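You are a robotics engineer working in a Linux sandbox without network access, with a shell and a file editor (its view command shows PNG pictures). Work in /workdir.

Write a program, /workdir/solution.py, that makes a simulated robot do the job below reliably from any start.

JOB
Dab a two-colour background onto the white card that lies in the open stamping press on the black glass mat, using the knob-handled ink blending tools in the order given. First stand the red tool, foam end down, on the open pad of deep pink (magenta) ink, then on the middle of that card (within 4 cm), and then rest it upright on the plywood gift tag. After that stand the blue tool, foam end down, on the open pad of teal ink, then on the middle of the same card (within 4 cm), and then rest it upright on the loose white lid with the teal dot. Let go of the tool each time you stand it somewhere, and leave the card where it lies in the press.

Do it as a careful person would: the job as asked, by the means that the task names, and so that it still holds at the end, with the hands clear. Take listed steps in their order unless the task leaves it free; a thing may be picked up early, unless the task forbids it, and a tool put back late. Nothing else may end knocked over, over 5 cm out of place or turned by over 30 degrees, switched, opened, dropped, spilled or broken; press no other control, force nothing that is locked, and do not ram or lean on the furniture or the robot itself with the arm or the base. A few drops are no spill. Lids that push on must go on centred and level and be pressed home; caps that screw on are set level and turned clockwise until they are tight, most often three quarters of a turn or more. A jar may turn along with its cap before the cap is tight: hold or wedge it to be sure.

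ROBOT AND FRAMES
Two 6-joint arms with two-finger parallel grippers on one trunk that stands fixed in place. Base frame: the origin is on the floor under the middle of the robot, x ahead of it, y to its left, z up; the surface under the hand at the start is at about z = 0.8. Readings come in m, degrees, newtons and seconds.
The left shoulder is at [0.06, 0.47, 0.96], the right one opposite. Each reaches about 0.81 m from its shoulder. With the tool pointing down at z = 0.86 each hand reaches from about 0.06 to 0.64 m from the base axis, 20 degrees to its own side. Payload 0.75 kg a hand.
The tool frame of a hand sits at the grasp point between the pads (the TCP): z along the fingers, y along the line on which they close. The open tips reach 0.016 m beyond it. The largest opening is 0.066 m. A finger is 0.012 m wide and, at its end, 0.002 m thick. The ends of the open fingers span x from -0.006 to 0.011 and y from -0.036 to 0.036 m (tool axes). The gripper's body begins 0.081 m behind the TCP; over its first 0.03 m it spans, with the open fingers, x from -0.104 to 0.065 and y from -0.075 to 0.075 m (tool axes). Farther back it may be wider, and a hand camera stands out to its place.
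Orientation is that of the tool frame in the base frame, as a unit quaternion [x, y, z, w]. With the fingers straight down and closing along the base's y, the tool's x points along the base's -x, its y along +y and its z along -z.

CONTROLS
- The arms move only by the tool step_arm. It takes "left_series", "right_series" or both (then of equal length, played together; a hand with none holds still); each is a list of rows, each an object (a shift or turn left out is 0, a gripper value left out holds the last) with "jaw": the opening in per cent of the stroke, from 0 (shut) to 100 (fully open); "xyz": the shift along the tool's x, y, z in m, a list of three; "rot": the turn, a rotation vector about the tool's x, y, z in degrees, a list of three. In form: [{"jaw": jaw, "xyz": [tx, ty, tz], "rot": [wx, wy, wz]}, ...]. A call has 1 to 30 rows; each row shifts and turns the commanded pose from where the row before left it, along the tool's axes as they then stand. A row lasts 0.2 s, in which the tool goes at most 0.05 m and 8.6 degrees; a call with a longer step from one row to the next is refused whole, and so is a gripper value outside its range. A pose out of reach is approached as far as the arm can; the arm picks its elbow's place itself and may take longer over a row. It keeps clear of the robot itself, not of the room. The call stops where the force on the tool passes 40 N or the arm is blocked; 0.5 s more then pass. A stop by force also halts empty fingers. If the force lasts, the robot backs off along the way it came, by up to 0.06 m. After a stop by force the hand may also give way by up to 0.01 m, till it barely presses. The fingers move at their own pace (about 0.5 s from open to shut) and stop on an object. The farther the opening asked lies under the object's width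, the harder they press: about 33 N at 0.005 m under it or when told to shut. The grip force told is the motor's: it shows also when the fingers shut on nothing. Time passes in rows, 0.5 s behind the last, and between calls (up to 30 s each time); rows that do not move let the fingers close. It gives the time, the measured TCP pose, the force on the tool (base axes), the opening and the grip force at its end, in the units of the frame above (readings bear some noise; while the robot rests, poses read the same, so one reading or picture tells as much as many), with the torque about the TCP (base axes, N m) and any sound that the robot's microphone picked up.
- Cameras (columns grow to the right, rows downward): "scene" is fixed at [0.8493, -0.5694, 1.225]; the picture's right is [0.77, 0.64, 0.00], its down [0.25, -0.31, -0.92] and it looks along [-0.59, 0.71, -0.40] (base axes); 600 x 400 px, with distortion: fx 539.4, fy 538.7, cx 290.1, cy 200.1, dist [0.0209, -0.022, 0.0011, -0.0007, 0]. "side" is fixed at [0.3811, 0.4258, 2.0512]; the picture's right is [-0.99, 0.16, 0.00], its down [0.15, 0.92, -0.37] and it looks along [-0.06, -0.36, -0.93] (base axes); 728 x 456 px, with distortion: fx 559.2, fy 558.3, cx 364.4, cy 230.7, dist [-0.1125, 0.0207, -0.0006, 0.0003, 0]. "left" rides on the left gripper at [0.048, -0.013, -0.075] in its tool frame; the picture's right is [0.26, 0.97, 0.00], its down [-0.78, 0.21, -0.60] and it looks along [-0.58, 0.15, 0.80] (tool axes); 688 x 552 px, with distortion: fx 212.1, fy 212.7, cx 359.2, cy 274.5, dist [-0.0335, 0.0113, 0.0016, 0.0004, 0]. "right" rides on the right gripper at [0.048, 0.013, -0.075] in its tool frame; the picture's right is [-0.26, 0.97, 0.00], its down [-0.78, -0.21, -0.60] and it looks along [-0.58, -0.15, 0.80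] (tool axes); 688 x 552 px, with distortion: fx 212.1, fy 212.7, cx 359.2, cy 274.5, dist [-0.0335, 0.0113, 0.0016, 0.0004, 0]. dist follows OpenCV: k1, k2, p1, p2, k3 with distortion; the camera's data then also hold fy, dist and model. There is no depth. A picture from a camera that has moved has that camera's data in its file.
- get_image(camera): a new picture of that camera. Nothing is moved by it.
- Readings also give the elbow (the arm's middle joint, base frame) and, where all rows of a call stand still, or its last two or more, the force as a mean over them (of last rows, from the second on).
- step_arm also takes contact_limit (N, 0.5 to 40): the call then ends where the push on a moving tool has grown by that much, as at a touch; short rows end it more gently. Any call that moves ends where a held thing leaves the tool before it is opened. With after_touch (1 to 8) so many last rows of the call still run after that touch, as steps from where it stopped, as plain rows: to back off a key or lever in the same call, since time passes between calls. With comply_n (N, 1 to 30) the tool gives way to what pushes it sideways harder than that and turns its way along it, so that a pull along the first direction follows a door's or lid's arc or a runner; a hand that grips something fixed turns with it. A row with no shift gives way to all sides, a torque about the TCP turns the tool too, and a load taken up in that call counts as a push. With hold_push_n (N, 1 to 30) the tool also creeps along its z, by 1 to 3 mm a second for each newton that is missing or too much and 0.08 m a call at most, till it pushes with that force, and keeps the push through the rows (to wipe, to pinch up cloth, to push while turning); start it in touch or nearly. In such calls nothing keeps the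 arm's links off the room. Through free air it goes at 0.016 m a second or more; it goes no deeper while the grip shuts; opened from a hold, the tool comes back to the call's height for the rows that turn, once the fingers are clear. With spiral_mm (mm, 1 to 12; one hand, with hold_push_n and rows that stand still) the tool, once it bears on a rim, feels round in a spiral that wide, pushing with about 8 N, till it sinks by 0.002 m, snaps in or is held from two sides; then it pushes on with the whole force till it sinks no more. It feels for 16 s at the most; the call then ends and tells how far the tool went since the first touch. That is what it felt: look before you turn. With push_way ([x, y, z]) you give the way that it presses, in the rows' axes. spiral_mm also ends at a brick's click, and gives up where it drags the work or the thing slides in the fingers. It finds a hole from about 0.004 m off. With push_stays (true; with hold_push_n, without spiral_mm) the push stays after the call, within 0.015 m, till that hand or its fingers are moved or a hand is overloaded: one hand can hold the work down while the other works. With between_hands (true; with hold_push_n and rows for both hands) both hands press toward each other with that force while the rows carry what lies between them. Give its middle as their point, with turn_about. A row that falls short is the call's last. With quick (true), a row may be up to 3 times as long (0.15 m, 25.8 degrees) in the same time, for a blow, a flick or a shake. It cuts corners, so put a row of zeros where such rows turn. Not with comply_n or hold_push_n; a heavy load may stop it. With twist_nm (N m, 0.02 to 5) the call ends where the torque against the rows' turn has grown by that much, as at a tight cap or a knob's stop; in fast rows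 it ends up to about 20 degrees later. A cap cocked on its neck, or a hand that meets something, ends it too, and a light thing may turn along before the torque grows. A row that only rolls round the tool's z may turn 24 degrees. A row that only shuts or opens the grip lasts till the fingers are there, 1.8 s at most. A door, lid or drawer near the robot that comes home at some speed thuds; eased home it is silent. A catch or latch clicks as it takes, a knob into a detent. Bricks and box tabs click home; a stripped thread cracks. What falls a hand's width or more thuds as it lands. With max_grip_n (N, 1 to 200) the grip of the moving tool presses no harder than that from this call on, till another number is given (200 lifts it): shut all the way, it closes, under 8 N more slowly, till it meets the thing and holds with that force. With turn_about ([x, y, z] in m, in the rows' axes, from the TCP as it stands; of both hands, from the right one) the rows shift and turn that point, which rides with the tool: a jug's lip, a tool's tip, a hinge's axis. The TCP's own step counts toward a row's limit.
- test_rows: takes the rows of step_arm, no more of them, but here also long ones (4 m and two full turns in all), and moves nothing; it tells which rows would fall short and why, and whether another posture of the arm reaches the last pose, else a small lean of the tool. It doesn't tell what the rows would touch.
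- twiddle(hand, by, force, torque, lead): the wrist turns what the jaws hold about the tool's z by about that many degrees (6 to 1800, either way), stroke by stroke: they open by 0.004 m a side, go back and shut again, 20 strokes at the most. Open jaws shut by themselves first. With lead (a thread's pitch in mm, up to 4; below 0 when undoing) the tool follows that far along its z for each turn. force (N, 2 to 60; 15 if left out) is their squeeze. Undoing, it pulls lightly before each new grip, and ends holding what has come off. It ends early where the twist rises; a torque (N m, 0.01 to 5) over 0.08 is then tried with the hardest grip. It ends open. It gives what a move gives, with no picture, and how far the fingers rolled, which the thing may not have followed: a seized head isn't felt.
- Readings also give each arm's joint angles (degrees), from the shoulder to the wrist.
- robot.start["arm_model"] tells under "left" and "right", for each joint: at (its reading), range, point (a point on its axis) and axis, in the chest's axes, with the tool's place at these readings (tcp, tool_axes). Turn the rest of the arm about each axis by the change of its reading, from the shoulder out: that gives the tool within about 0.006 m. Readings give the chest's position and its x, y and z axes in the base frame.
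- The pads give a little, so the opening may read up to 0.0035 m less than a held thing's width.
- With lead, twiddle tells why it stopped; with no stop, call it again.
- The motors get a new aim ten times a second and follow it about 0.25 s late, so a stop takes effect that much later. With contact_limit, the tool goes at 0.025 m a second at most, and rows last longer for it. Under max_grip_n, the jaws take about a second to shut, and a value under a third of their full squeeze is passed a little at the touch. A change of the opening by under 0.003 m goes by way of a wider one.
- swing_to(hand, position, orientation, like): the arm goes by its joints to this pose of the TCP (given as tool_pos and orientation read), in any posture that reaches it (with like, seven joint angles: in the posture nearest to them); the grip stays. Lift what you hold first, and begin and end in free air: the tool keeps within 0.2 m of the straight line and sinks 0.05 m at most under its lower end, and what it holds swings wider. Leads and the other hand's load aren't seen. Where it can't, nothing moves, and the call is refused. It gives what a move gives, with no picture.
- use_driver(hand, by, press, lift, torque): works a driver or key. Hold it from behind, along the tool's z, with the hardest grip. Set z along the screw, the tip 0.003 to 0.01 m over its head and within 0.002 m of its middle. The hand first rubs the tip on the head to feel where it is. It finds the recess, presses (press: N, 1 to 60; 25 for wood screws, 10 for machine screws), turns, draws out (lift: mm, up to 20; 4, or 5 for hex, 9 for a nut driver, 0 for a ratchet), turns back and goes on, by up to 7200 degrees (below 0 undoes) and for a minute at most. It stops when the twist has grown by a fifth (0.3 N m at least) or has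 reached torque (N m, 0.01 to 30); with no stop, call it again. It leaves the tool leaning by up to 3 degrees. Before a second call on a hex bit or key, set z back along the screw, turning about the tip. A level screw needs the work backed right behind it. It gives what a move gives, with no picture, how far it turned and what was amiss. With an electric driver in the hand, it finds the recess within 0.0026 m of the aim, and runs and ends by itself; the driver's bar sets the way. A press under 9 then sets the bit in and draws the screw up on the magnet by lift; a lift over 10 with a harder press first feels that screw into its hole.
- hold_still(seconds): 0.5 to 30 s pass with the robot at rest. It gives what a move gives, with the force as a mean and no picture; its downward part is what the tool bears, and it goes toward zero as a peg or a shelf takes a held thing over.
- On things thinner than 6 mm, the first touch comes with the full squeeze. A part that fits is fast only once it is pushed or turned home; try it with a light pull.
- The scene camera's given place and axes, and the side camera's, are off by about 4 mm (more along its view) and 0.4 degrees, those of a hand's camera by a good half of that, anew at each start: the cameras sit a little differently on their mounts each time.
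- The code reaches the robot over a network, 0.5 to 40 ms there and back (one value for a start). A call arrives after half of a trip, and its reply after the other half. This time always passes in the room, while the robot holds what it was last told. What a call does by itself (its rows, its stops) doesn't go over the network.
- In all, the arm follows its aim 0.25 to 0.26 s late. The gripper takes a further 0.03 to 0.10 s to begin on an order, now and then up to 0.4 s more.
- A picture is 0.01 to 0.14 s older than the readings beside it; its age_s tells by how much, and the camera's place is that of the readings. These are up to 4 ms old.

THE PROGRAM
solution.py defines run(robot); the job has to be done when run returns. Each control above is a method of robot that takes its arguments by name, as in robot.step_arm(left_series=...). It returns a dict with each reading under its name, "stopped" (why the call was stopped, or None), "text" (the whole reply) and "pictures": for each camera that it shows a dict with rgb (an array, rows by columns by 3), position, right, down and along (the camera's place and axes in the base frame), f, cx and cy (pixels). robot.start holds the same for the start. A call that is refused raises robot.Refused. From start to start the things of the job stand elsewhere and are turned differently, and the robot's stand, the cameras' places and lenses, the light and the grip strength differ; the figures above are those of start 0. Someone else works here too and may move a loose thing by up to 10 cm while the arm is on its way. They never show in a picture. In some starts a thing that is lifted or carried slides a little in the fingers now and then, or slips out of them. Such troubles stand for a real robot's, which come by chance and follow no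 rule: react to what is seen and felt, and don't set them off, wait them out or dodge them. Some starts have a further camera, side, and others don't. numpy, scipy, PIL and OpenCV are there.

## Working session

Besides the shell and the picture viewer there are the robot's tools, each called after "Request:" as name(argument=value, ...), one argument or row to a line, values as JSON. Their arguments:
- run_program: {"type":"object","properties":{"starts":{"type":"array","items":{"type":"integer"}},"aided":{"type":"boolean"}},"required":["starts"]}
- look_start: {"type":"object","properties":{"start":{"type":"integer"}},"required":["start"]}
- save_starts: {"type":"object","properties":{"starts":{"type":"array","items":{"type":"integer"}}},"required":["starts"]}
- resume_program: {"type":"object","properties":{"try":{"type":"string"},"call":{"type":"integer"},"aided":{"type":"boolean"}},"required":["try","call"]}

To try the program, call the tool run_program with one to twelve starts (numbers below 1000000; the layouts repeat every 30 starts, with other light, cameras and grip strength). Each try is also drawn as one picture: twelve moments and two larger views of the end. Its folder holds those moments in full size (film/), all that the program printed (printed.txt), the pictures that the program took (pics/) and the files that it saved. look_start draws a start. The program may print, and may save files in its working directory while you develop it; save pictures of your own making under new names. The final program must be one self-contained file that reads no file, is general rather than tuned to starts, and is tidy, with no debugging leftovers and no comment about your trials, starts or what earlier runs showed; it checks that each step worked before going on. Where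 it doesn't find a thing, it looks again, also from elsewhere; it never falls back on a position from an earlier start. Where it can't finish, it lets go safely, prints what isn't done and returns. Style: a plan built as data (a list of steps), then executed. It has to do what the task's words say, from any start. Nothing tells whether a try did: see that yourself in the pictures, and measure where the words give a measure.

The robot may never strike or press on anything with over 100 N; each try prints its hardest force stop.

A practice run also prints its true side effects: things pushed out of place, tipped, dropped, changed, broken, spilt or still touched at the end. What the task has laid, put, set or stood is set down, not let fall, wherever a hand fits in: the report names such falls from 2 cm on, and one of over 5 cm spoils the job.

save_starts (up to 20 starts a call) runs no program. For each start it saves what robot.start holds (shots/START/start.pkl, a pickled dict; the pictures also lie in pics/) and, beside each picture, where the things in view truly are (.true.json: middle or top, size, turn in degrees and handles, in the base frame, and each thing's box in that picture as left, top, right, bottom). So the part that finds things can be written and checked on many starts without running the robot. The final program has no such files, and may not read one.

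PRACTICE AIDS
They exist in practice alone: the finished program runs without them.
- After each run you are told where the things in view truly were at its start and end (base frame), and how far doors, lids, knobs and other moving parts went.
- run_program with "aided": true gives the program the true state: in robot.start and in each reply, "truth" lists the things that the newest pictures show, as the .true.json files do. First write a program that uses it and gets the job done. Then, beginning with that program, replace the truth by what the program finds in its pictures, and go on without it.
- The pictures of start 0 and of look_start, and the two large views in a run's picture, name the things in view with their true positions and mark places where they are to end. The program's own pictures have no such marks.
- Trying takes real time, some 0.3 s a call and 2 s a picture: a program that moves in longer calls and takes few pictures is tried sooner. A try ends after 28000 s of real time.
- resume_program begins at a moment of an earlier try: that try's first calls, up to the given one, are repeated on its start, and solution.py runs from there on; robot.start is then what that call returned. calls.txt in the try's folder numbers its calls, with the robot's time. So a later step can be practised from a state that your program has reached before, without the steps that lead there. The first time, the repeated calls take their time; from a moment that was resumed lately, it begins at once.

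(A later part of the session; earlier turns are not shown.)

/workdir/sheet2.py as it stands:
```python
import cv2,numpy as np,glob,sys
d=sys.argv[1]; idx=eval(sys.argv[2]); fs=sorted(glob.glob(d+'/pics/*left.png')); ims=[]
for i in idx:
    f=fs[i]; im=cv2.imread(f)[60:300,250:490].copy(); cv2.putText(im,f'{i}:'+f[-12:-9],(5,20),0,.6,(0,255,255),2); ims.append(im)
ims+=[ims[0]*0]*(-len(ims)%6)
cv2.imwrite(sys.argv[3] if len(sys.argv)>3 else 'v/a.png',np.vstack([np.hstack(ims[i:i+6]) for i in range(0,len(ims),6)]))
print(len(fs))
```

```bash
cd /workdir; sed -n 299,690p solution.py
```

```text
                    edge = (contrast(kind, inner, outer) - .35) * inner[..., 2] * outer[..., 2]
                    box = (1, int(span) | 1) if axis else (int(span) | 1, 1)
                    score = score + cv2.blur(edge, box) * span / (2 * (length + width))
            scores.append(cv2.warpAffine(score.astype(np.float32), matrix, x.shape, flags=cv2.WARP_INVERSE_MAP))
        best, which = np.max(scores, 0), np.argmax(scores, 0)
        for _ in range(3):
            peak = np.unravel_index(best.argmax(), best.shape)
            if best[peak] < .15:
                break
            for flip in (0, 180) if name == "tag" else (0,):
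                yield level([*ground[peak][:2], TABLE], (yaws[which[peak]] + flip) * DEG), .001
            best[np.hypot(x - x[peak], y - y[peak]) < width * cell * .6] = 0

    def card_votes(self, sheet):
        """Rates each place for the card on its sheet. The card is the cleaner and creamier paper, and may show a dark seam."""
        shown = self.shows(sheet(PAPER))
        paper = np.log(sample(self.rgb, self.project(sheet(PAPER))) + 1e-3) + self.wood[2]
        light, cream = paper.min(2), paper[..., 1] - paper[..., 2]
        lit = cv2.erode(np.float32(shown & (light > np.median(light[shown]) - .4)), np.ones((3, 3)))
        clean = lit * np.clip(1.75 - cv2.morphologyEx(light * lit, cv2.MORPH_BLACKHAT, np.ones((9, 9))) / .03, 0, 1)
        matt = clean * (paper[..., 1:].max(2) < np.log(256))
        votes = 6 * cv2.blur(clean - lit, (CARD_MM - 8).tolist())
        for out in np.array([(1, 0), (-1, 0), (0, 1), (0, -1)]):
            step = np.clip((beside(cream, -3 * out) - beside(cream, 3 * out)) / .02, -1, 1)
            seam = np.clip((np.minimum(beside(light, -2 * out), beside(light, 2 * out)) - light) / .015 - .3, 0, 1)
            edge = (step * beside(matt, -3 * out) * beside(matt, 3 * out)
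                    + cv2.dilate(seam * lit * beside(clean, -3 * out), np.ones(1 + 2 * abs(out[::-1]))))
            votes += beside(cv2.blur(edge, np.where(out, 1, CARD_MM).tolist()), out * (CARD_MM // 2)) / 4
        return votes[ROOM_FOR_CARD]

    def tool_guesses(self, name, height_at, may_lie):
        """For each patch of a tool's colour and about its size: an upright pose, and maybe a leaning and two lying ones."""
        patches = cv2.morphologyEx(((self.layers[name][..., 0] * self.free) > .5).astype(np.uint8), cv2.MORPH_OPEN, np.ones((3, 3)))
        _, labels, stats, middles = cv2.connectedComponentsWithStats(patches)
        for label in 1 + np.argsort(-stats[1:, cv2.CC_STAT_AREA])[:6]:
            base = height_at(self.on_plane(middles[label], TABLE + .04)[0])
            standing = level(self.on_plane(middles[label], base + .038)[0] - .038 * UP)
            expected, distance = (self.cover(standing(TOOL)) * self.free).sum(), np.linalg.norm(standing.p - self.pose.p)
            size = stats[label, cv2.CC_STAT_AREA] / (expected + 1)
            if distance < STANDING_SIGHT and .35 < size < 2:
                yield standing, .005
            if may_lie and distance < LYING_SIGHT and .15 < size < 2:
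                yield standing, .04
                spread = self.on_plane(np.argwhere(labels == label)[:, ::-1], base + .014)
                axis = np.linalg.svd(spread - spread.mean(0), full_matrices=False)[2][0]
                for way in (axis, -axis):
                    yield Pose(turn(np.cross(UP, way) * 93.5 * DEG), spread.mean(0) - .038 * way + .002 * UP), .04


Belief = namedtuple("Belief", "poses spread")
SLOT = {name: slice(6 * k, 6 * k + 6) for k, name in enumerate(["hand", *KINDS])}


def renewed(belief, name, pose, doubt, pivot=0.0):
    """The belief with one pose replaced; doubt is the deviation of its turn and shift at a height on its axis."""
    spread, lever = belief.spread.copy(), np.eye(6)
    lever[3:, :3] = np.cross(np.eye(3), pivot * pose.R[:, 2])
    spread[SLOT[name], :] = spread[:, SLOT[name]] = 0
    spread[SLOT[name], SLOT[name]] = lever @ np.diag(np.square(doubt)) @ lever.T
    return Belief({**belief.poses, name: pose}, spread)


def fit(view, mount, prior, poses, names, reaches=(24, 16, 10, 6, 4, 3)):
    """Moves the hand and the named things until their outlines lie on the picture's edges."""
    poses, trust = dict(poses), np.linalg.inv(prior.spread)
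    for reach in reaches:
        view.pose = poses["hand"] @ mount
        rows, offsets, weights, matches = [np.zeros((0, len(trust)))], [np.zeros(0)], [np.zeros(0)], {}
        for name in names:
            tools = [poses[tool] for tool in TOOLS if tool in names and tool != name]
            points, normals, offset, matches[name] = view.edges(name, poses[name], reach, tools)
            if len(points):
                push = np.stack([((view.project(points + 1e-5 * axis) - view.project(points)) * normals).sum(1) / 1e-5
                                 for axis in np.eye(3)], 1)
                row = np.zeros((len(points), len(trust)))
                for mover, sign in ((name, 1), ("hand", -1)):
                    row[:, SLOT[mover]] = sign * np.c_[np.cross(points - poses[mover].p, push), push]
                rows.append(row)
                offsets.append(offset)
                weights.append(np.full(len(points), min(1, 25 / len(points)) / max(.7, reach / 8) ** 2))
        rows, offsets, weights = np.vstack(rows), np.concatenate(offsets), np.concatenate(weights)
        gone, step = np.zeros(len(trust)), np.zeros(len(trust))
        for name in poses:
            gone[SLOT[name]] = poses[name].twist_from(prior.poses[name])
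        for scale in np.geomspace(reach / 2, max(.6, reach / 8), 5):
            weight = weights / (1 + ((rows @ step - offsets) / scale) ** 2)
            information = trust + rows.T @ (rows * weight[:, None])
            step = np.linalg.solve(information, rows.T @ (weight * offsets) - trust @ gone)
        poses = {name: pose.nudged(step[SLOT[name]]) for name, pose in poses.items()}
    view.pose = poses["hand"] @ mount
    return Belief(poses, np.linalg.inv(information)), matches


class World:
    """Where the things and the hand truly are, kept up from picture to picture by a Kalman filter."""

    def __init__(self, read):
        self.read, self.wood, self.view, self.mount = read, None, None, None
        self.held, self.in_hand, self.astray = None, None, set(KINDS)
        self.card_votes = np.zeros(PAPER[ROOM_FOR_CARD].shape[:2])
        self.belief = renewed(Belief({}, np.eye(6 * len(SLOT))), "hand", read, [3.5 * DEG] * 3 + [.007] * 3)

    def __getitem__(self, name):
        return self["hand"] @ self.in_hand if name == self.held else self.belief.poses[name]

    def __contains__(self, name):
        return name in self.belief.poses

    @property
    def error(self):
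        return self["hand"].twist_from(self.read)

    def spot(self, name):
        """The middle of a thing's top face."""
        if name == "card":
            odds = np.exp((self.card_votes - self.card_votes.max()) / .04)
            return self[name](np.tensordot(odds / odds.sum(), PAPER[ROOM_FOR_CARD]))
        return self[name].p + KINDS[name].mesh[..., 2].max() * UP

    def height_at(self, point):
        return max([TABLE] + [self.spot(name)[2] for name, kind in KINDS.items() if name in self and name not in TOOLS
                              and (abs(self[name].inv()(point)) < kind.mesh.max((0, 1)))[:2].all()])

    def is_bare(self, spot):
        """Whether the newest picture shows plain wood about this point of the table."""
        ground = spot + lathe([(.02, 0), (.07, 0)])
        return self.view.shows(ground).mean() > .2 and self.view.share(WOOD, ground) > .8

    def tilt(self, tool):
        return np.arccos(min(1, self[tool].R[2, 2]))

    def stands(self, tool):
        return self.tilt(tool) < 12 * DEG

    def follow(self, read):
        """Carries the hand's error over to a new reading, with more doubt the farther the hand has gone."""
        moved = read.twist_from(self.read)
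        way = np.linalg.norm(moved[3:]) + .3 * np.linalg.norm(moved[:3])
        keep = np.ones(len(self.belief.spread))
        keep[3:6] = np.exp(-way / .5)
        noise = np.tile([1e-12, 1e-12, 1e-5, 2.5e-7, 2.5e-7, 1e-12], len(SLOT))
        noise[:6] = [(.3 * DEG) ** 2 + (1.5 * DEG) ** 2 * way / .2] * 3 + [1e-6 + .007 ** 2 * (1 - keep[3] ** 2)] * 3
        self.belief = Belief({**self.belief.poses, "hand": read.nudged(self.error * keep[:6])},
                             self.belief.spread * np.outer(keep, keep) + np.diag(noise))
        self.read = read

    def observe(self, picture, read, width, wanted):
        """Takes in a picture, seeking the wanted things and the tools if they are astray. Gives the names of those seen."""
        self.follow(read)
        view = self.view = View(picture, self.wood)
        self.wood, self.mount = view.wood, read.inv() @ view.pose
        view.pose = self.mount
        for part in FINGER:
            for side in (1, -1):
                view.hide(np.array([(part + [0, width / 2, 0]) * [1, side, 1]] * 2), 4)
        held_seen = self.held and self.check_grip()

        prior, known = self.belief, [name for name in KINDS if name in self and name != self.held]
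        belief, matches = fit(view, self.mount, prior, prior.poses, known)
        seen = [name for name in known if matches[name].confirms(KINDS[name], name in self.astray)]
        belief, _ = fit(view, self.mount, prior, belief.poses if seen else prior.poses, seen, (4, 3))
        self.astray |= {name for name in known if matches[name].refutes(name in wanted)}
        for name in KINDS:
            to_beat = matches[name].fits + .15 if name in seen else 0
            if name in wanted + TOOLS and name in self.astray and name != self.held and to_beat < .98:
                others = [other for other in seen if other != name]
                found = self.seek(name, prior, belief, others, to_beat, name in wanted)
                if found:
                    (prior, belief), seen = found, others + [name]
        self.astray -= set(seen)
        self.belief = belief
        view.pose = self["hand"] @ self.mount
        if "card" in seen and view.shows(self["card"](PAPER)).mean() > .1:
            self.card_votes += view.card_votes(self["card"])
        return seen + [self.held] if held_seen else seen

    def seek(self, name, prior, belief, seen, to_beat, may_lie):
        """Seeks a thing all over the picture. Gives the beliefs before and after fitting the best find, or None."""
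        view, best, found = self.view, 0, None
        least_shown = .45 if name in self and name not in TOOLS else .65
        view.pose = belief.poses["hand"] @ self.mount
        for guess, tilt in list(view.tool_guesses(name, self.height_at, may_lie) if name in TOOLS else view.flat_guesses(name)):
            trial = renewed(prior, name, guess, [tilt, tilt, .3, .03, .03, .005 if name in TOOLS else 3e-4])
            result, matches = fit(view, self.mount, trial, {**belief.poses, name: guess}, seen + [name])
            fits, shown = matches[name]
            merit = fits - 4 * tilt
            if (fits > max(KINDS[name].least_fit, to_beat) and shown > least_shown and merit > best
                    and view.is_genuine(name, result.poses[name])):
                best, found = merit, (trial, result)
        return found

    def check_grip(self):
        """Measures how the held tool sits in the fingers, and hides it from the other fits."""
        view, best = self.view, .5
        still = renewed(self.belief, "hand", level([0, 0, 0]), [1e-5] * 6)
        before = self.in_hand
        height = before.inv()(BETWEEN_PADS)[2]
        pivot = before(height * UP)
        for swing, slide, reaches in [(0, 0, (6, 4, 3))] + [(swing, slide, (16, 10, 6, 4, 3)) for slide in (0, .006)
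                                                             for swing in (0, 15, -15, 30, -30)]:
            guess = Pose(turn([0, swing * DEG, 0]), pivot) @ Pose(before.R, before.p - pivot - slide * before.R[:, 2])
            prior = renewed(still, self.held, guess, [.03, .15, .03, .002, .001, .002], height)
            result, matches = fit(view, self.mount, prior, prior.poses, [self.held], reaches)
            if matches[self.held].fits > best + .03:
                best, self.in_hand = matches[self.held].fits, result.poses[self.held]
            if best > .8:
                break
        view.hide(self.in_hand(WITH_FOAM), 3)
        return best > .5

    def take(self, tool, read):
        self.follow(read)
        self.in_hand, self.held = self["hand"].inv() @ self[tool], tool

    def leave(self, read):
        self.follow(read)
        pose = self[self.held]
        if self.stands(self.held):
            pose = level([*pose.p[:2], self.height_at(pose.p)])
        tilt = .005 if self.stands(self.held) else .05
        self.belief = renewed(self.belief, self.held, pose, [tilt, tilt, .1, .01, .01, .002])
        self.held = None

    def lose(self):
        del self.belief.poses[self.held]
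        self.astray.add(self.held)
        self.held = None


# Moving

class Setback(Exception):
    """A step has not worked and must be begun anew."""


class Arm:
    """An arm whose hand stays in the upright plane through its shoulder.

    A stance is (x, y, z, pitch, spin): the tool point, the fingers' outward lean from straight down and the
    turn about the fingers. Joints are (waist, lift, elbow, wrist, spin). Friction makes each joint stop short of
    its aim, so the shortfall is learnt for both ways of turning and added to the aims.
    """
    JOINT_STEP = np.array([6, 4, 5, 6, 14]) * DEG
    STILL = 0.08 * DEG
    SHOULDER_STIFFNESS = 220
    USUAL_LAG = np.array([[-.1, 0, -.9, -.4, -.1], [.1, 0, .1, .2, .1]]) * DEG

    def __init__(self, robot, name):
        self.robot, self.name = robot, name
        model = robot.start["arm_model"][name]
        points = np.vstack([model["point"], model["tcp"]])
        self.shoulder = points[1] + robot.start["chest position"]
        self.links = np.linalg.norm(points[[3, 5, 7]] - points[[1, 3, 5]], axis=1)
        self.lag = self.USUAL_LAG.copy()
        self.aim, self.command, self.lost = None, None, True
        self.least_elbow = 22 * DEG
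        self.note(robot.start)

    def note(self, reply):
        self.read = Pose(Rotation.from_quat(reply[self.name + "_orientation"]).as_matrix(), reply[self.name + "_tool_pos"])
        self.width = reply[self.name + "_width"]
        local = turn(-self.bearing(self.read.p) * UP) @ self.read.R
        self.stance = np.r_[self.read.p, np.arctan2(local[0, 2], -local[2, 2]), np.arctan2(local[1, 0], local[1, 1])]

    def bearing(self, point):
        return np.arctan2(point[1] - self.shoulder[1], point[0] - self.shoulder[0])

    def around(self, distance, bearing, height):
        return np.r_[self.shoulder[:2] + distance * np.array([np.cos(bearing * DEG), np.sin(bearing * DEG)]), height]

    def pose(self, stance):
        return Pose(turn(self.bearing(stance) * UP) @ turn([0, np.pi - stance[3], 0]) @ turn(stance[4] * UP), stance[:3])

    def joints(self, stance):
        upper, fore, hand = self.links
        x, y, z = stance[:3] - self.shoulder
        out, up = np.hypot(x, y) - hand * np.sin(stance[3]), z + hand * np.cos(stance[3])
        elbow = np.arccos(np.clip((out ** 2 + up ** 2 - upper ** 2 - fore ** 2) / (2 * upper * fore), -1, 1))
        lift = np.arctan2(up, out) + np.arctan2(fore * np.sin(elbow), upper + fore * np.cos(elbow))
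        return np.array([np.arctan2(y, x), lift, elbow, lift - elbow - stance[3] + np.pi / 2, stance[4]])

    def stance_of(self, joints):
        slopes = np.cumsum(joints[1:4] * [1, -1, -1])
        out, up = self.links @ np.cos(slopes), self.links @ np.sin(slopes)
        return np.r_[self.shoulder + [out * np.cos(joints[0]), out * np.sin(joints[0]), up], slopes[2] + np.pi / 2, joints[4]]

    def within_reach(self, stance, spare=0.0):
        """The stance, drawn in until the elbow is bent enough; a straighter arm reads its friction as a large force."""
        stance = stance.copy()
        while self.joints(stance)[2] < self.least_elbow + spare:
            stance[:2] += (self.shoulder[:2] - stance[:2]) * .001
        return stance

    def reaches(self, stance):
        return np.linalg.norm(self.within_reach(stance) - stance) < .005

    def send(self, rows, **options):
        for first in range(0, len(rows), 30):
            reply = self.robot.step_arm(**{self.name + "_series": rows[first:first + 30]}, **options)
            self.note(reply)
            if reply["stopped"]:
                self.lost = True
                if self.joints(self.stance)[2] < self.least_elbow + 6 * DEG:
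                    self.least_elbow += 3 * DEG
                raise Setback(reply["stopped"])

    def swing(self, stance):
        """Goes to a stance by an absolute order, which also makes the commanded pose known."""
        self.aim, self.command, self.lost = self.joints(stance), self.pose(stance), False
        self.note(self.robot.swing_to(hand=self.name, position=self.command.p.tolist(),
                                      orientation=Rotation.from_matrix(self.command.R).as_quat().tolist()))

    def route(self, stances, pace):
        """Joint angles, one set a row, along straight lines through the stances."""
        corners = [self.stance, *map(self.within_reach, stances)]
        line = np.vstack([np.linspace(a, b, 30, endpoint=False) for a, b in zip(corners, corners[1:])] + [corners[-1]])
        joints = np.array([self.joints(stance) for stance in line])
        effort = np.maximum(np.linalg.norm(np.diff(line[:, :3], axis=0), axis=1) / pace,
                            (abs(np.diff(joints, axis=0)) / self.JOINT_STEP).max(1))
        clock = np.r_[0, np.cumsum(effort + 1e-9)]
        steps = np.r_[0.25, 0.6, np.ones(int(clock[-1])), 0.6, 0.25]
        ticks = np.cumsum(steps) / steps.sum() * clock[-1]
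        return np.array([np.interp(ticks, clock, angles) for angles in joints.T]).T

    def reach(self, joints):
        return np.linalg.norm((self.stance_of(joints)[:3] - self.shoulder)[:2])

    def shortfall(self, joints, way):
        """How far the joints stop short when they turn this way. The shoulder's share grows with the reach."""
        reach = self.reach(joints)
        return self.lag[(way > 0) * 1, range(5)] + [0, (4.3 * reach if way[1] > 0 else 2.6 * reach - 1.35) * DEG, 0, 0, 0]

    def rows_to(self, aim):
        """The rows that take the joints' aim from the last one to this."""
        leap = self.pose(self.stance_of(aim)).twist_from(self.command)
        parts = int(max(np.linalg.norm(leap[3:]) / .045, np.linalg.norm(leap[:3]) / (8 * DEG))) + 1
        poses = [self.command] + [self.pose(self.stance_of(part)) for part in np.linspace(self.aim, aim, parts + 1)[1:]]
        self.aim, self.command = aim, poses[-1]
        steps = [before.inv() @ after for before, after in zip(poses, poses[1:])]
        return [{"xyz": step.p.tolist(), "rot": (turn_vector(step.R) / DEG).tolist()} for step in steps]

    def go(self, *stances, pace=.025, learn=True):
        if self.lost:
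            self.swing(self.within_reach(self.stance + [0, 0, .02, 0, 0], 6 * DEG))
        rows, at, way = [], self.joints(self.stance), np.zeros(5, int)
        for wanted in self.route(stances, pace):
            moves = (abs(wanted - at) > self.STILL) | (np.sign(wanted - at) == way)
            way, at = np.where(moves, np.sign(wanted - at), way), np.where(moves, wanted, at)
            rows += self.rows_to(np.where(moves, wanted + self.shortfall(wanted, way), self.aim))
        self.send(rows)
        if learn:
            self.lag[(way > 0) * 1, range(5)] += .8 * abs(way) * np.clip(at - self.joints(self.stance), -DEG, DEG)
            self.lag = np.clip(self.lag, self.USUAL_LAG - 1.5 * DEG, self.USUAL_LAG + 1.5 * DEG)

    def bear_down(self, force):
        """Presses the held thing on for three seconds. The shoulder alone drives, as the other joints would push sideways."""
        at, downward = self.joints(self.stance), np.array([1, -1, 1, 1, 1])
        spring = [0, force * self.reach(at) / self.SHOULDER_STIFFNESS, 0, 0, 0]
        self.send(self.rows_to(at + self.shortfall(at, downward) - spring) + [{}] * 13)

    def jaws(self, *openings, force=200):
        self.send([{"jaw": opening} for opening in openings], max_grip_n=force)

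    def release(self):
        """Aims each joint at where it rests and eases the grip, so that nothing springs as the fingers open."""
        at, way = self.joints(self.stance), np.ones(5, int)
        self.send(self.rows_to(at + (self.shortfall(at, way) + self.shortfall(at, -way)) / 2))
        self.jaws(0, 0, 0, force=1.5)
        self.jaws(42, 60, 100, force=1.5)


# The job

KNOB_HEIGHT = .059
BETWEEN_TIPS = np.array([.004, 0, .008])
THINNEST_HOLD = .009
DAB_FORCE = 7
CRUISE = TABLE + .11
PITCHES = np.arange(30, 71, 2.5) * DEG
FLATTEST_GRIP = 76 * DEG
UPRIGHT = 7 * DEG
TOLERANCE = {"pink pad": .018, "teal pad": .018, "card": .025, "tag": .014, "lid": .02}
ATTEMPTS = 7

# The way in to a knob: how far the fingers are drawn back from it, and how far off they may be there.
APPROACH = [(.08, .015), (.025, .006), (0, .0028)]

# Points on the outside of the open fingers, the gripper's body and the wrist, in the tool frame.
HAND = np.vstack([beads([(.01, side * .036, .016), (.028, side * .062, -.046)], .02) for side in (1, -1)]
                 + [beads([(x, -y, z), (x, y, z)], .025) for x, y, z in
                    ((.066, .075, -.07), (.066, .075, -.1), (.06, .06, -.13), (.05, .04, -.16), (.04, .04, -.2),
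                     (.02, .075, -.07), (-.03, .075, -.08), (-.07, .04, -.08), (-.104, .04, -.08))])
```

```bash
cd /workdir; ls; ls src v | head -150; cat build.sh; cut -c1-260 runs/039_start543376/calls.txt | sed -n 1,80p
```

```text
__pycache__
build.sh
cache.py
crop.py
dabs.py
devfit.py
devlib.py
fit2.py
fitmodels.py
inks.py
legs.py
mkfault.py
mock.py
old
pics
rel.py
replay.py
runs
sheet.py
sheet2.py
shots
slides.py
solution.py
src
start0
summ.py
t1.py
t10.py
t11.py
t12.py
t13.py
t14.py
t15.py
t16.py
t17.py
t18.py
t19.py
t2.py
t20.py
t21.py
t22.py
t23.py
t24.py
t25.py
t26.py
t27.py
t28.py
t3.py
t4.py
t5.py
t6.py
t7.py
t8.py
t9.py
test_arm.py
troubles.py
v
vis.py
src:
1_geo.py
2_eye.py
3_arm.py
4_job.py
dev.py
devmatch.py
fault.py
fault_grip.py
fault_ink.py
fault_release.py
fault_stiff.py

v:
a.png
a.txt
b.png
b.txt
b48.png
cards.pkl
final_a.py
final_b.py
final_c.py
good_014.py
good_016.py
good_018.py
good_020.py
left.png
loc.pkl
loc2.pkl
r0.txt
r1.txt
r2.txt
scene.png
side.png
src_015
src_018
src_final_a
src_final_b
src_final_c
t7.pkl
votes.pkl
#!/bin/sh
# ./build.sh dev|final [fault file]
cd /workdir; cat src/1_geo.py src/2_eye.py src/3_arm.py src/4_job.py > solution.py
[ "$1" = dev ] && cat src/devmatch.py src/dev.py >> solution.py
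[ -n "$2" ] && cat "$2" >> solution.py
python -m py_compile solution.py && wc -l solution.py
1 2.1 s swing_to
2 3.3 s swing_to
3 4.6 s step_arm
4 4.6 s get_image
5 9.8 s step_arm
6 9.8 s get_image
7 13.9 s step_arm
8 13.9 s get_image
9 18.3 s step_arm
10 18.3 s get_image
11 20.7 s step_arm
12 20.7 s get_image
13 22.7 s step_arm
14 22.7 s get_image
15 24.8 s step_arm
16 26.5 s step_arm
17 26.5 s get_image
18 29.3 s step_arm
19 29.3 s get_image
20 31.3 s step_arm
21 31.3 s get_image
22 33.0 s step_arm
23 34.8 s step_arm
24 36.3 s step_arm
25 36.3 s get_image
26 37.2 s step_arm
27 38.3 s step_arm
28 39.9 s step_arm
29 42.2 s step_arm
30 42.2 s get_image
31 44.1 s step_arm
32 44.1 s get_image
33 46.5 s step_arm
34 46.5 s get_image
35 48.4 s step_arm
36 48.4 s get_image
37 50.3 s step_arm
38 53.7 s step_arm
39 55.4 s step_arm
40 55.4 s get_image
41 59.0 s step_arm
42 59.0 s get_image
43 61.5 s step_arm
44 61.6 s get_image
45 63.2 s step_arm
46 64.8 s step_arm
47 64.8 s get_image
48 65.6 s step_arm
49 66.7 s step_arm
50 68.9 s step_arm
51 71.2 s step_arm
52 71.3 s get_image
53 73.1 s step_arm
54 73.1 s get_image
55 75.4 s step_arm
56 75.4 s get_image
57 77.3 s step_arm
58 77.4 s get_image
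59 79.0 s step_arm
60 82.3 s step_arm
61 84.2 s step_arm
62 84.2 s get_image
63 89.0 s step_arm
64 89.0 s get_image
65 91.3 s step_arm
66 91.3 s get_image
67 92.8 s step_arm
68 94.5 s step_arm
69 96.0 s step_arm
70 96.0 s get_image
71 96.8 s step_arm
72 98.2 s step_arm
73 100.1 s step_arm
74 102.4 s step_arm
75 102.4 s get_image
76 107.4 s step_arm
77 107.4 s get_image
78 109.8 s step_arm
79 109.8 s get_image
80 111.7 s step_arm
```

```bash
cd /workdir; echo ----; cat src/dev.py; echo ----; cat src/fault_ink.py; echo ----; cat src/fault_stiff.py; echo; ls runs | cut -c1-3 | uniq -c | tail -20
```

```text
----


# ---- development logging ----
import pickle as _pk, traceback as _tb
_run=run
def inject(robot,say,S): pass
def run(robot):
    LOG=open('trace.txt','w'); np.set_printoptions(suppress=True,precision=1,linewidth=250); S=dict(t=0,n=0,truth=None); EV=[]
    def say(*a): print(f"[{S['n']:3d} {S['t']:5.1f}]",*a,file=LOG,flush=True)
    class P:
        start=robot.start; Refused=robot.Refused
        def __getattr__(s,k):
            def f(**a):
                r=getattr(robot,k)(**a); S['n']+=1; S['t']=r.get('t',S['t'])
                if k=='get_image': S['truth']=r.get('truth')
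                else: S['r']=r
                if r.get('stopped'): say('STOPPED',r['stopped'])
                odd=[l for l in r.get('text','').split('\n') if any(w in l.lower() for w in('sound','thud','short','heard'))]
                if odd: say('TEXT',odd)
                return r
            return f
    def wrap(C,name,after):
        o=getattr(C,name)
        def f(s,*a,**k):
            r=o(s,*a,**k); after(s,r,*a,**k); return r
        setattr(C,name,f)
    def announce(name):
        o=getattr(Job,name)
        def f(s,*a,**k):
            say('==',name,*[x if isinstance(x,str) else np.round(x,3).tolist() if isinstance(x,(float,np.ndarray)) else '.' for x in a])
            try: return o(s,*a,**k)
            except Setback as e: say('!! Setback in',name,e); raise
        setattr(Job,name,f)
    for n in ('pick_up','survey','let_go','stand','hover','park','recover','confirm','dab'):
        if hasattr(Job,n): announce(n)
    def obs(W,seen,pic,read,width,wanted):
        e=W.error; EV.append(('observe',S['n'],{k:v for k,v in pic.items() if k!='rgb'},read.R,read.p,width,tuple(wanted),S['truth']))
        m=' '.join(f"{n[:4]}{'*' if n in seen else ':'}{m.fits:.2f}/{m.shown:.1f}" for n,m in W.matches.items() if m.shown>0); x=''
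        if W.held:
            T=W['hand']@W.in_hand; x=f"HELD {W.grip_match:.2f} knob {W.in_hand(.059*UP)*1000} axis {np.degrees(np.arctan2(-W.in_hand.R[0,2],-W.in_hand.R[2,2])):.0f} tilt {np.degrees(T.R[:2,2])} footz {T.p[2]:.4f}"
            if S['truth']:
                tt=sorted([t for t in S['truth'] if 'blending' in t['name']],key=lambda t:np.linalg.norm(t['centre']-T.p))
                if tt: x+=f" TRUE z {tt[0]['centre'][2]-.0355:.4f} tilt {tt[0].get('tilt')}"
        say('look',e[:3]/DEG,e[3:]*1000,m,x,'FOUND '+','.join(W.found) if W.found else '','CARD %s'%(W['card'].inv()(W.spot('card'))[:2]*1000) if 'card' in seen else '')
        v=W.view; im=np.array(pic['rgb']).copy()
        im[(v.free>0)&(cv2.erode(v.free,np.ones((3,3)))==0)]=(255,255,0)
        for n in KINDS:
            if n in W:
                for a in v.project(v.outline((W['hand']@W.in_hand if n==W.held else W[n])(KINDS[n].mesh))[0]).round().astype(int):
                    if (a>=0).all() and (a<v.size-1).all(): im[a[1]:a[1]+2,a[0]:a[0]+2]=(0,255,0) if n in seen else (255,0,0)
        cv2.imwrite(f"ov_{S['n']:03d}.jpg",im[:340,:,::-1])
    wrap(World,'observe',obs)
    wrap(World,'take',lambda W,r,tool,read:EV.append(('take',tool,read.R,read.p)))
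    wrap(World,'lose',lambda W,r:EV.append(('lose',)))
    wrap(World,'leave',lambda W,r,read,*a:EV.append(('leave',read.R,read.p,*a)))
    wrap(Arm,'go',lambda A,r,*g,**k:say('go',np.round(g[-1][:3],3).tolist(),g[-1][3:]/DEG,'err',(A.stance-g[-1])[:3]*1000,(A.stance-g[-1])[3:]/DEG,'e %.0f'%(A.joints(A.stance)[2]/DEG),'F',S['r']['left_contact_force'],'w',A.width))
    wrap(Job,'let_go',lambda J,r:say('lag',((J.arm.lag-J.arm.USUAL_LAG)/DEG).ravel()))
    for n in ('jaws','release','bear_down'):
        def f(A,*g,o=getattr(Arm,n),n=n,**k):
            b=A.read.p; o(A,*g,**k); say(n,g,A.width,S['r']['left_grasp_force'],'jump',(A.read.p-b)*1000,'F',S['r']['left_contact_force'])
        setattr(Arm,n,f)
    inject(robot,say,S)
    try: _run(P())
    except Exception: say(_tb.format_exc()); print('CRASH',_tb.format_exc()[-60:])
    _pk.dump(EV,open('events.pkl','wb'))
----
def inject(robot,say,S):
    def press(J,spot,depth,dwell):
        A=J.arm; J.travel(J.placing(spot+.014*UP)); J.look(); A.go(J.placing(spot+.005*UP),pace=.005); f0=S['r']['left_contact_force']
        g=J.placing(spot-depth*.001*UP); A.go(g,pace=.004,learn=False)
        if dwell: A.send([{}]*int(dwell*5))
        say('PRESS',depth,dwell,'stall %.1f'%((A.stance[2]-g[2])*1000),'F',f0,S['r']['left_contact_force']); J.look(); J.rise(.025)
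    def exp(J):
        spots=[(x,y) for y in (.035,0,-.035) for x in (-.051,-.017,.017,.051)]; k=0; base=None
        for tool,pad,rest,cases in (('red tool','pink pad','tag',[(12,2,2,2),(12,2,4,2),(12,2,7,2),(12,2,10,2),(12,2,15,2),(12,2,15,0)]),('blue tool','teal pad','lid',[(None,0,12,2),(1,1,12,2),(3,1,12,2),(6,1,12,2),(12,1,12,2),(None,0,12,2)])):
            J.pick_up(tool,'card')
            for pd,pw,cd,cw in cases:
                if pd is not None: J.hover(pad); press(J,J.world.spot(pad),pd,pw)
                J.hover('card')
                if base is None: base=J.world['card'].inv()(J.world.spot('card'))
                say('SPOT',k); press(J,J.world['card'](base)+[*spots[k],0],cd,cw); k+=1
            J.stand(tool,rest)
        J.travel(J.lookout(.56,-24,.98,20)); J.look()
    Job.exp=exp; PLAN[1:-1]=[Step('exp')]; globals()['ATTEMPTS']=1
----


def inject(robot,say,S):
    o=Arm.send; D=[]
    def send(A,rows,**k):
        o(A,rows,**k)
        if A.name=='left' and A.aim is not None:
            D.append((A.aim.copy(),A.joints(A.stance),S['r']['left_contact_force'],S['r']['left_ft_torque'],A.read.p,A.read.R,A.links,A.shoulder))
            _pk.dump(D,open('stiff.pkl','wb'))
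    Arm.send=send
    def find(J):
        right = Arm(J.robot, "right")
        right.swing(np.r_[right.shoulder + [.2, -.03, .14], 0, 0])
        A=J.arm; A.swing(J.lookout(*LOOKOUTS[0]))
        rng=np.random.default_rng(0)
        for k in range(8):
            base=J.lookout(rng.uniform(.42,.62),rng.uniform(-60,-25),1.0,rng.uniform(35,65))
            A.go(base)
            for j in range(4):
                A.go(A.stance_of(A.joints(base)+rng.choice([-1,1],5)*[1,2,2,3,3]*DEG))
                A.send([{}]*3)
    Job.find_things=find
    del PLAN[1:]

     12 020
      1 021
      3 022
      1 023
      2 024
      4 025
      6 026
      5 027
     12 028
      1 029
      2 030
      1 031
      1 032
      4 033
      1 034
      4 035
     12 036
      4 037
      1 038
     12 039
```

```bash
cd /workdir; ls runs/039_start543376/pics/*left.png | wc -l; python3 sheet2.py runs/039_start543376 "range(6,30)" v/a.png; python3 inks.py 036 037 038 | cut -c1-120
```

```text
55
55
036_start160010   [1.1  1.42]  pink pad card  | teal pad card
036_start180251   [1.   0.85]  pink pad card  | teal pad card
036_start361193   [1.09 1.24]  pink pad card  | teal pad card
036_start362760   [1.14 1.33]  pink pad card  | teal pad card
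036_start497316   [1.17 1.39]  pink pad card  | teal pad card
036_start564195   [1.22 1.34]  pink pad card  | teal pad card
036_start728299   [1.05 1.31]  pink pad card  | teal pad card
036_start751138   [1.39 0.42]  pink pad card  | teal pad card
036_start764545   [1.14 0.45]  pink pad card  | teal pad card
036_start795169   [0.59 1.33]  pink pad card  | teal pad card
036_start878552   [0.35 0.97]  pink pad card  | teal pad card
036_start882062   [0.69 1.03]  pink pad card  | teal pad card
037_start10       [0.91 1.15]  pink pad -2.0/2.2/5.9 card -1.0/2.2/6.2  | teal pad -0.5/2.5/6.6 card -0.9/6.4
037_start18       [1.21 1.35]  pink pad 0.2/3.7 card -1.5/2.3/6.4  | teal pad -0.5/2.7/6.6 card 0.4/2.7/6.0
037_start20       [1.26 1.4 ]  pink pad -0.9/3.9 card -1.3/2.9/6.8  | teal pad -0.5/3.0 card 2.8/2.7/6.6
037_start5        [1.02 1.03]  pink pad -0.3/3.1 card 4.9/4.6  | teal pad -1.1/3.2 card -0.0/3.2
038_start20       [0.82 0.07]  pink pad -1.2/4.0 card 0.8  | teal pad 6.8 card -1.1/2.6/6.2
```

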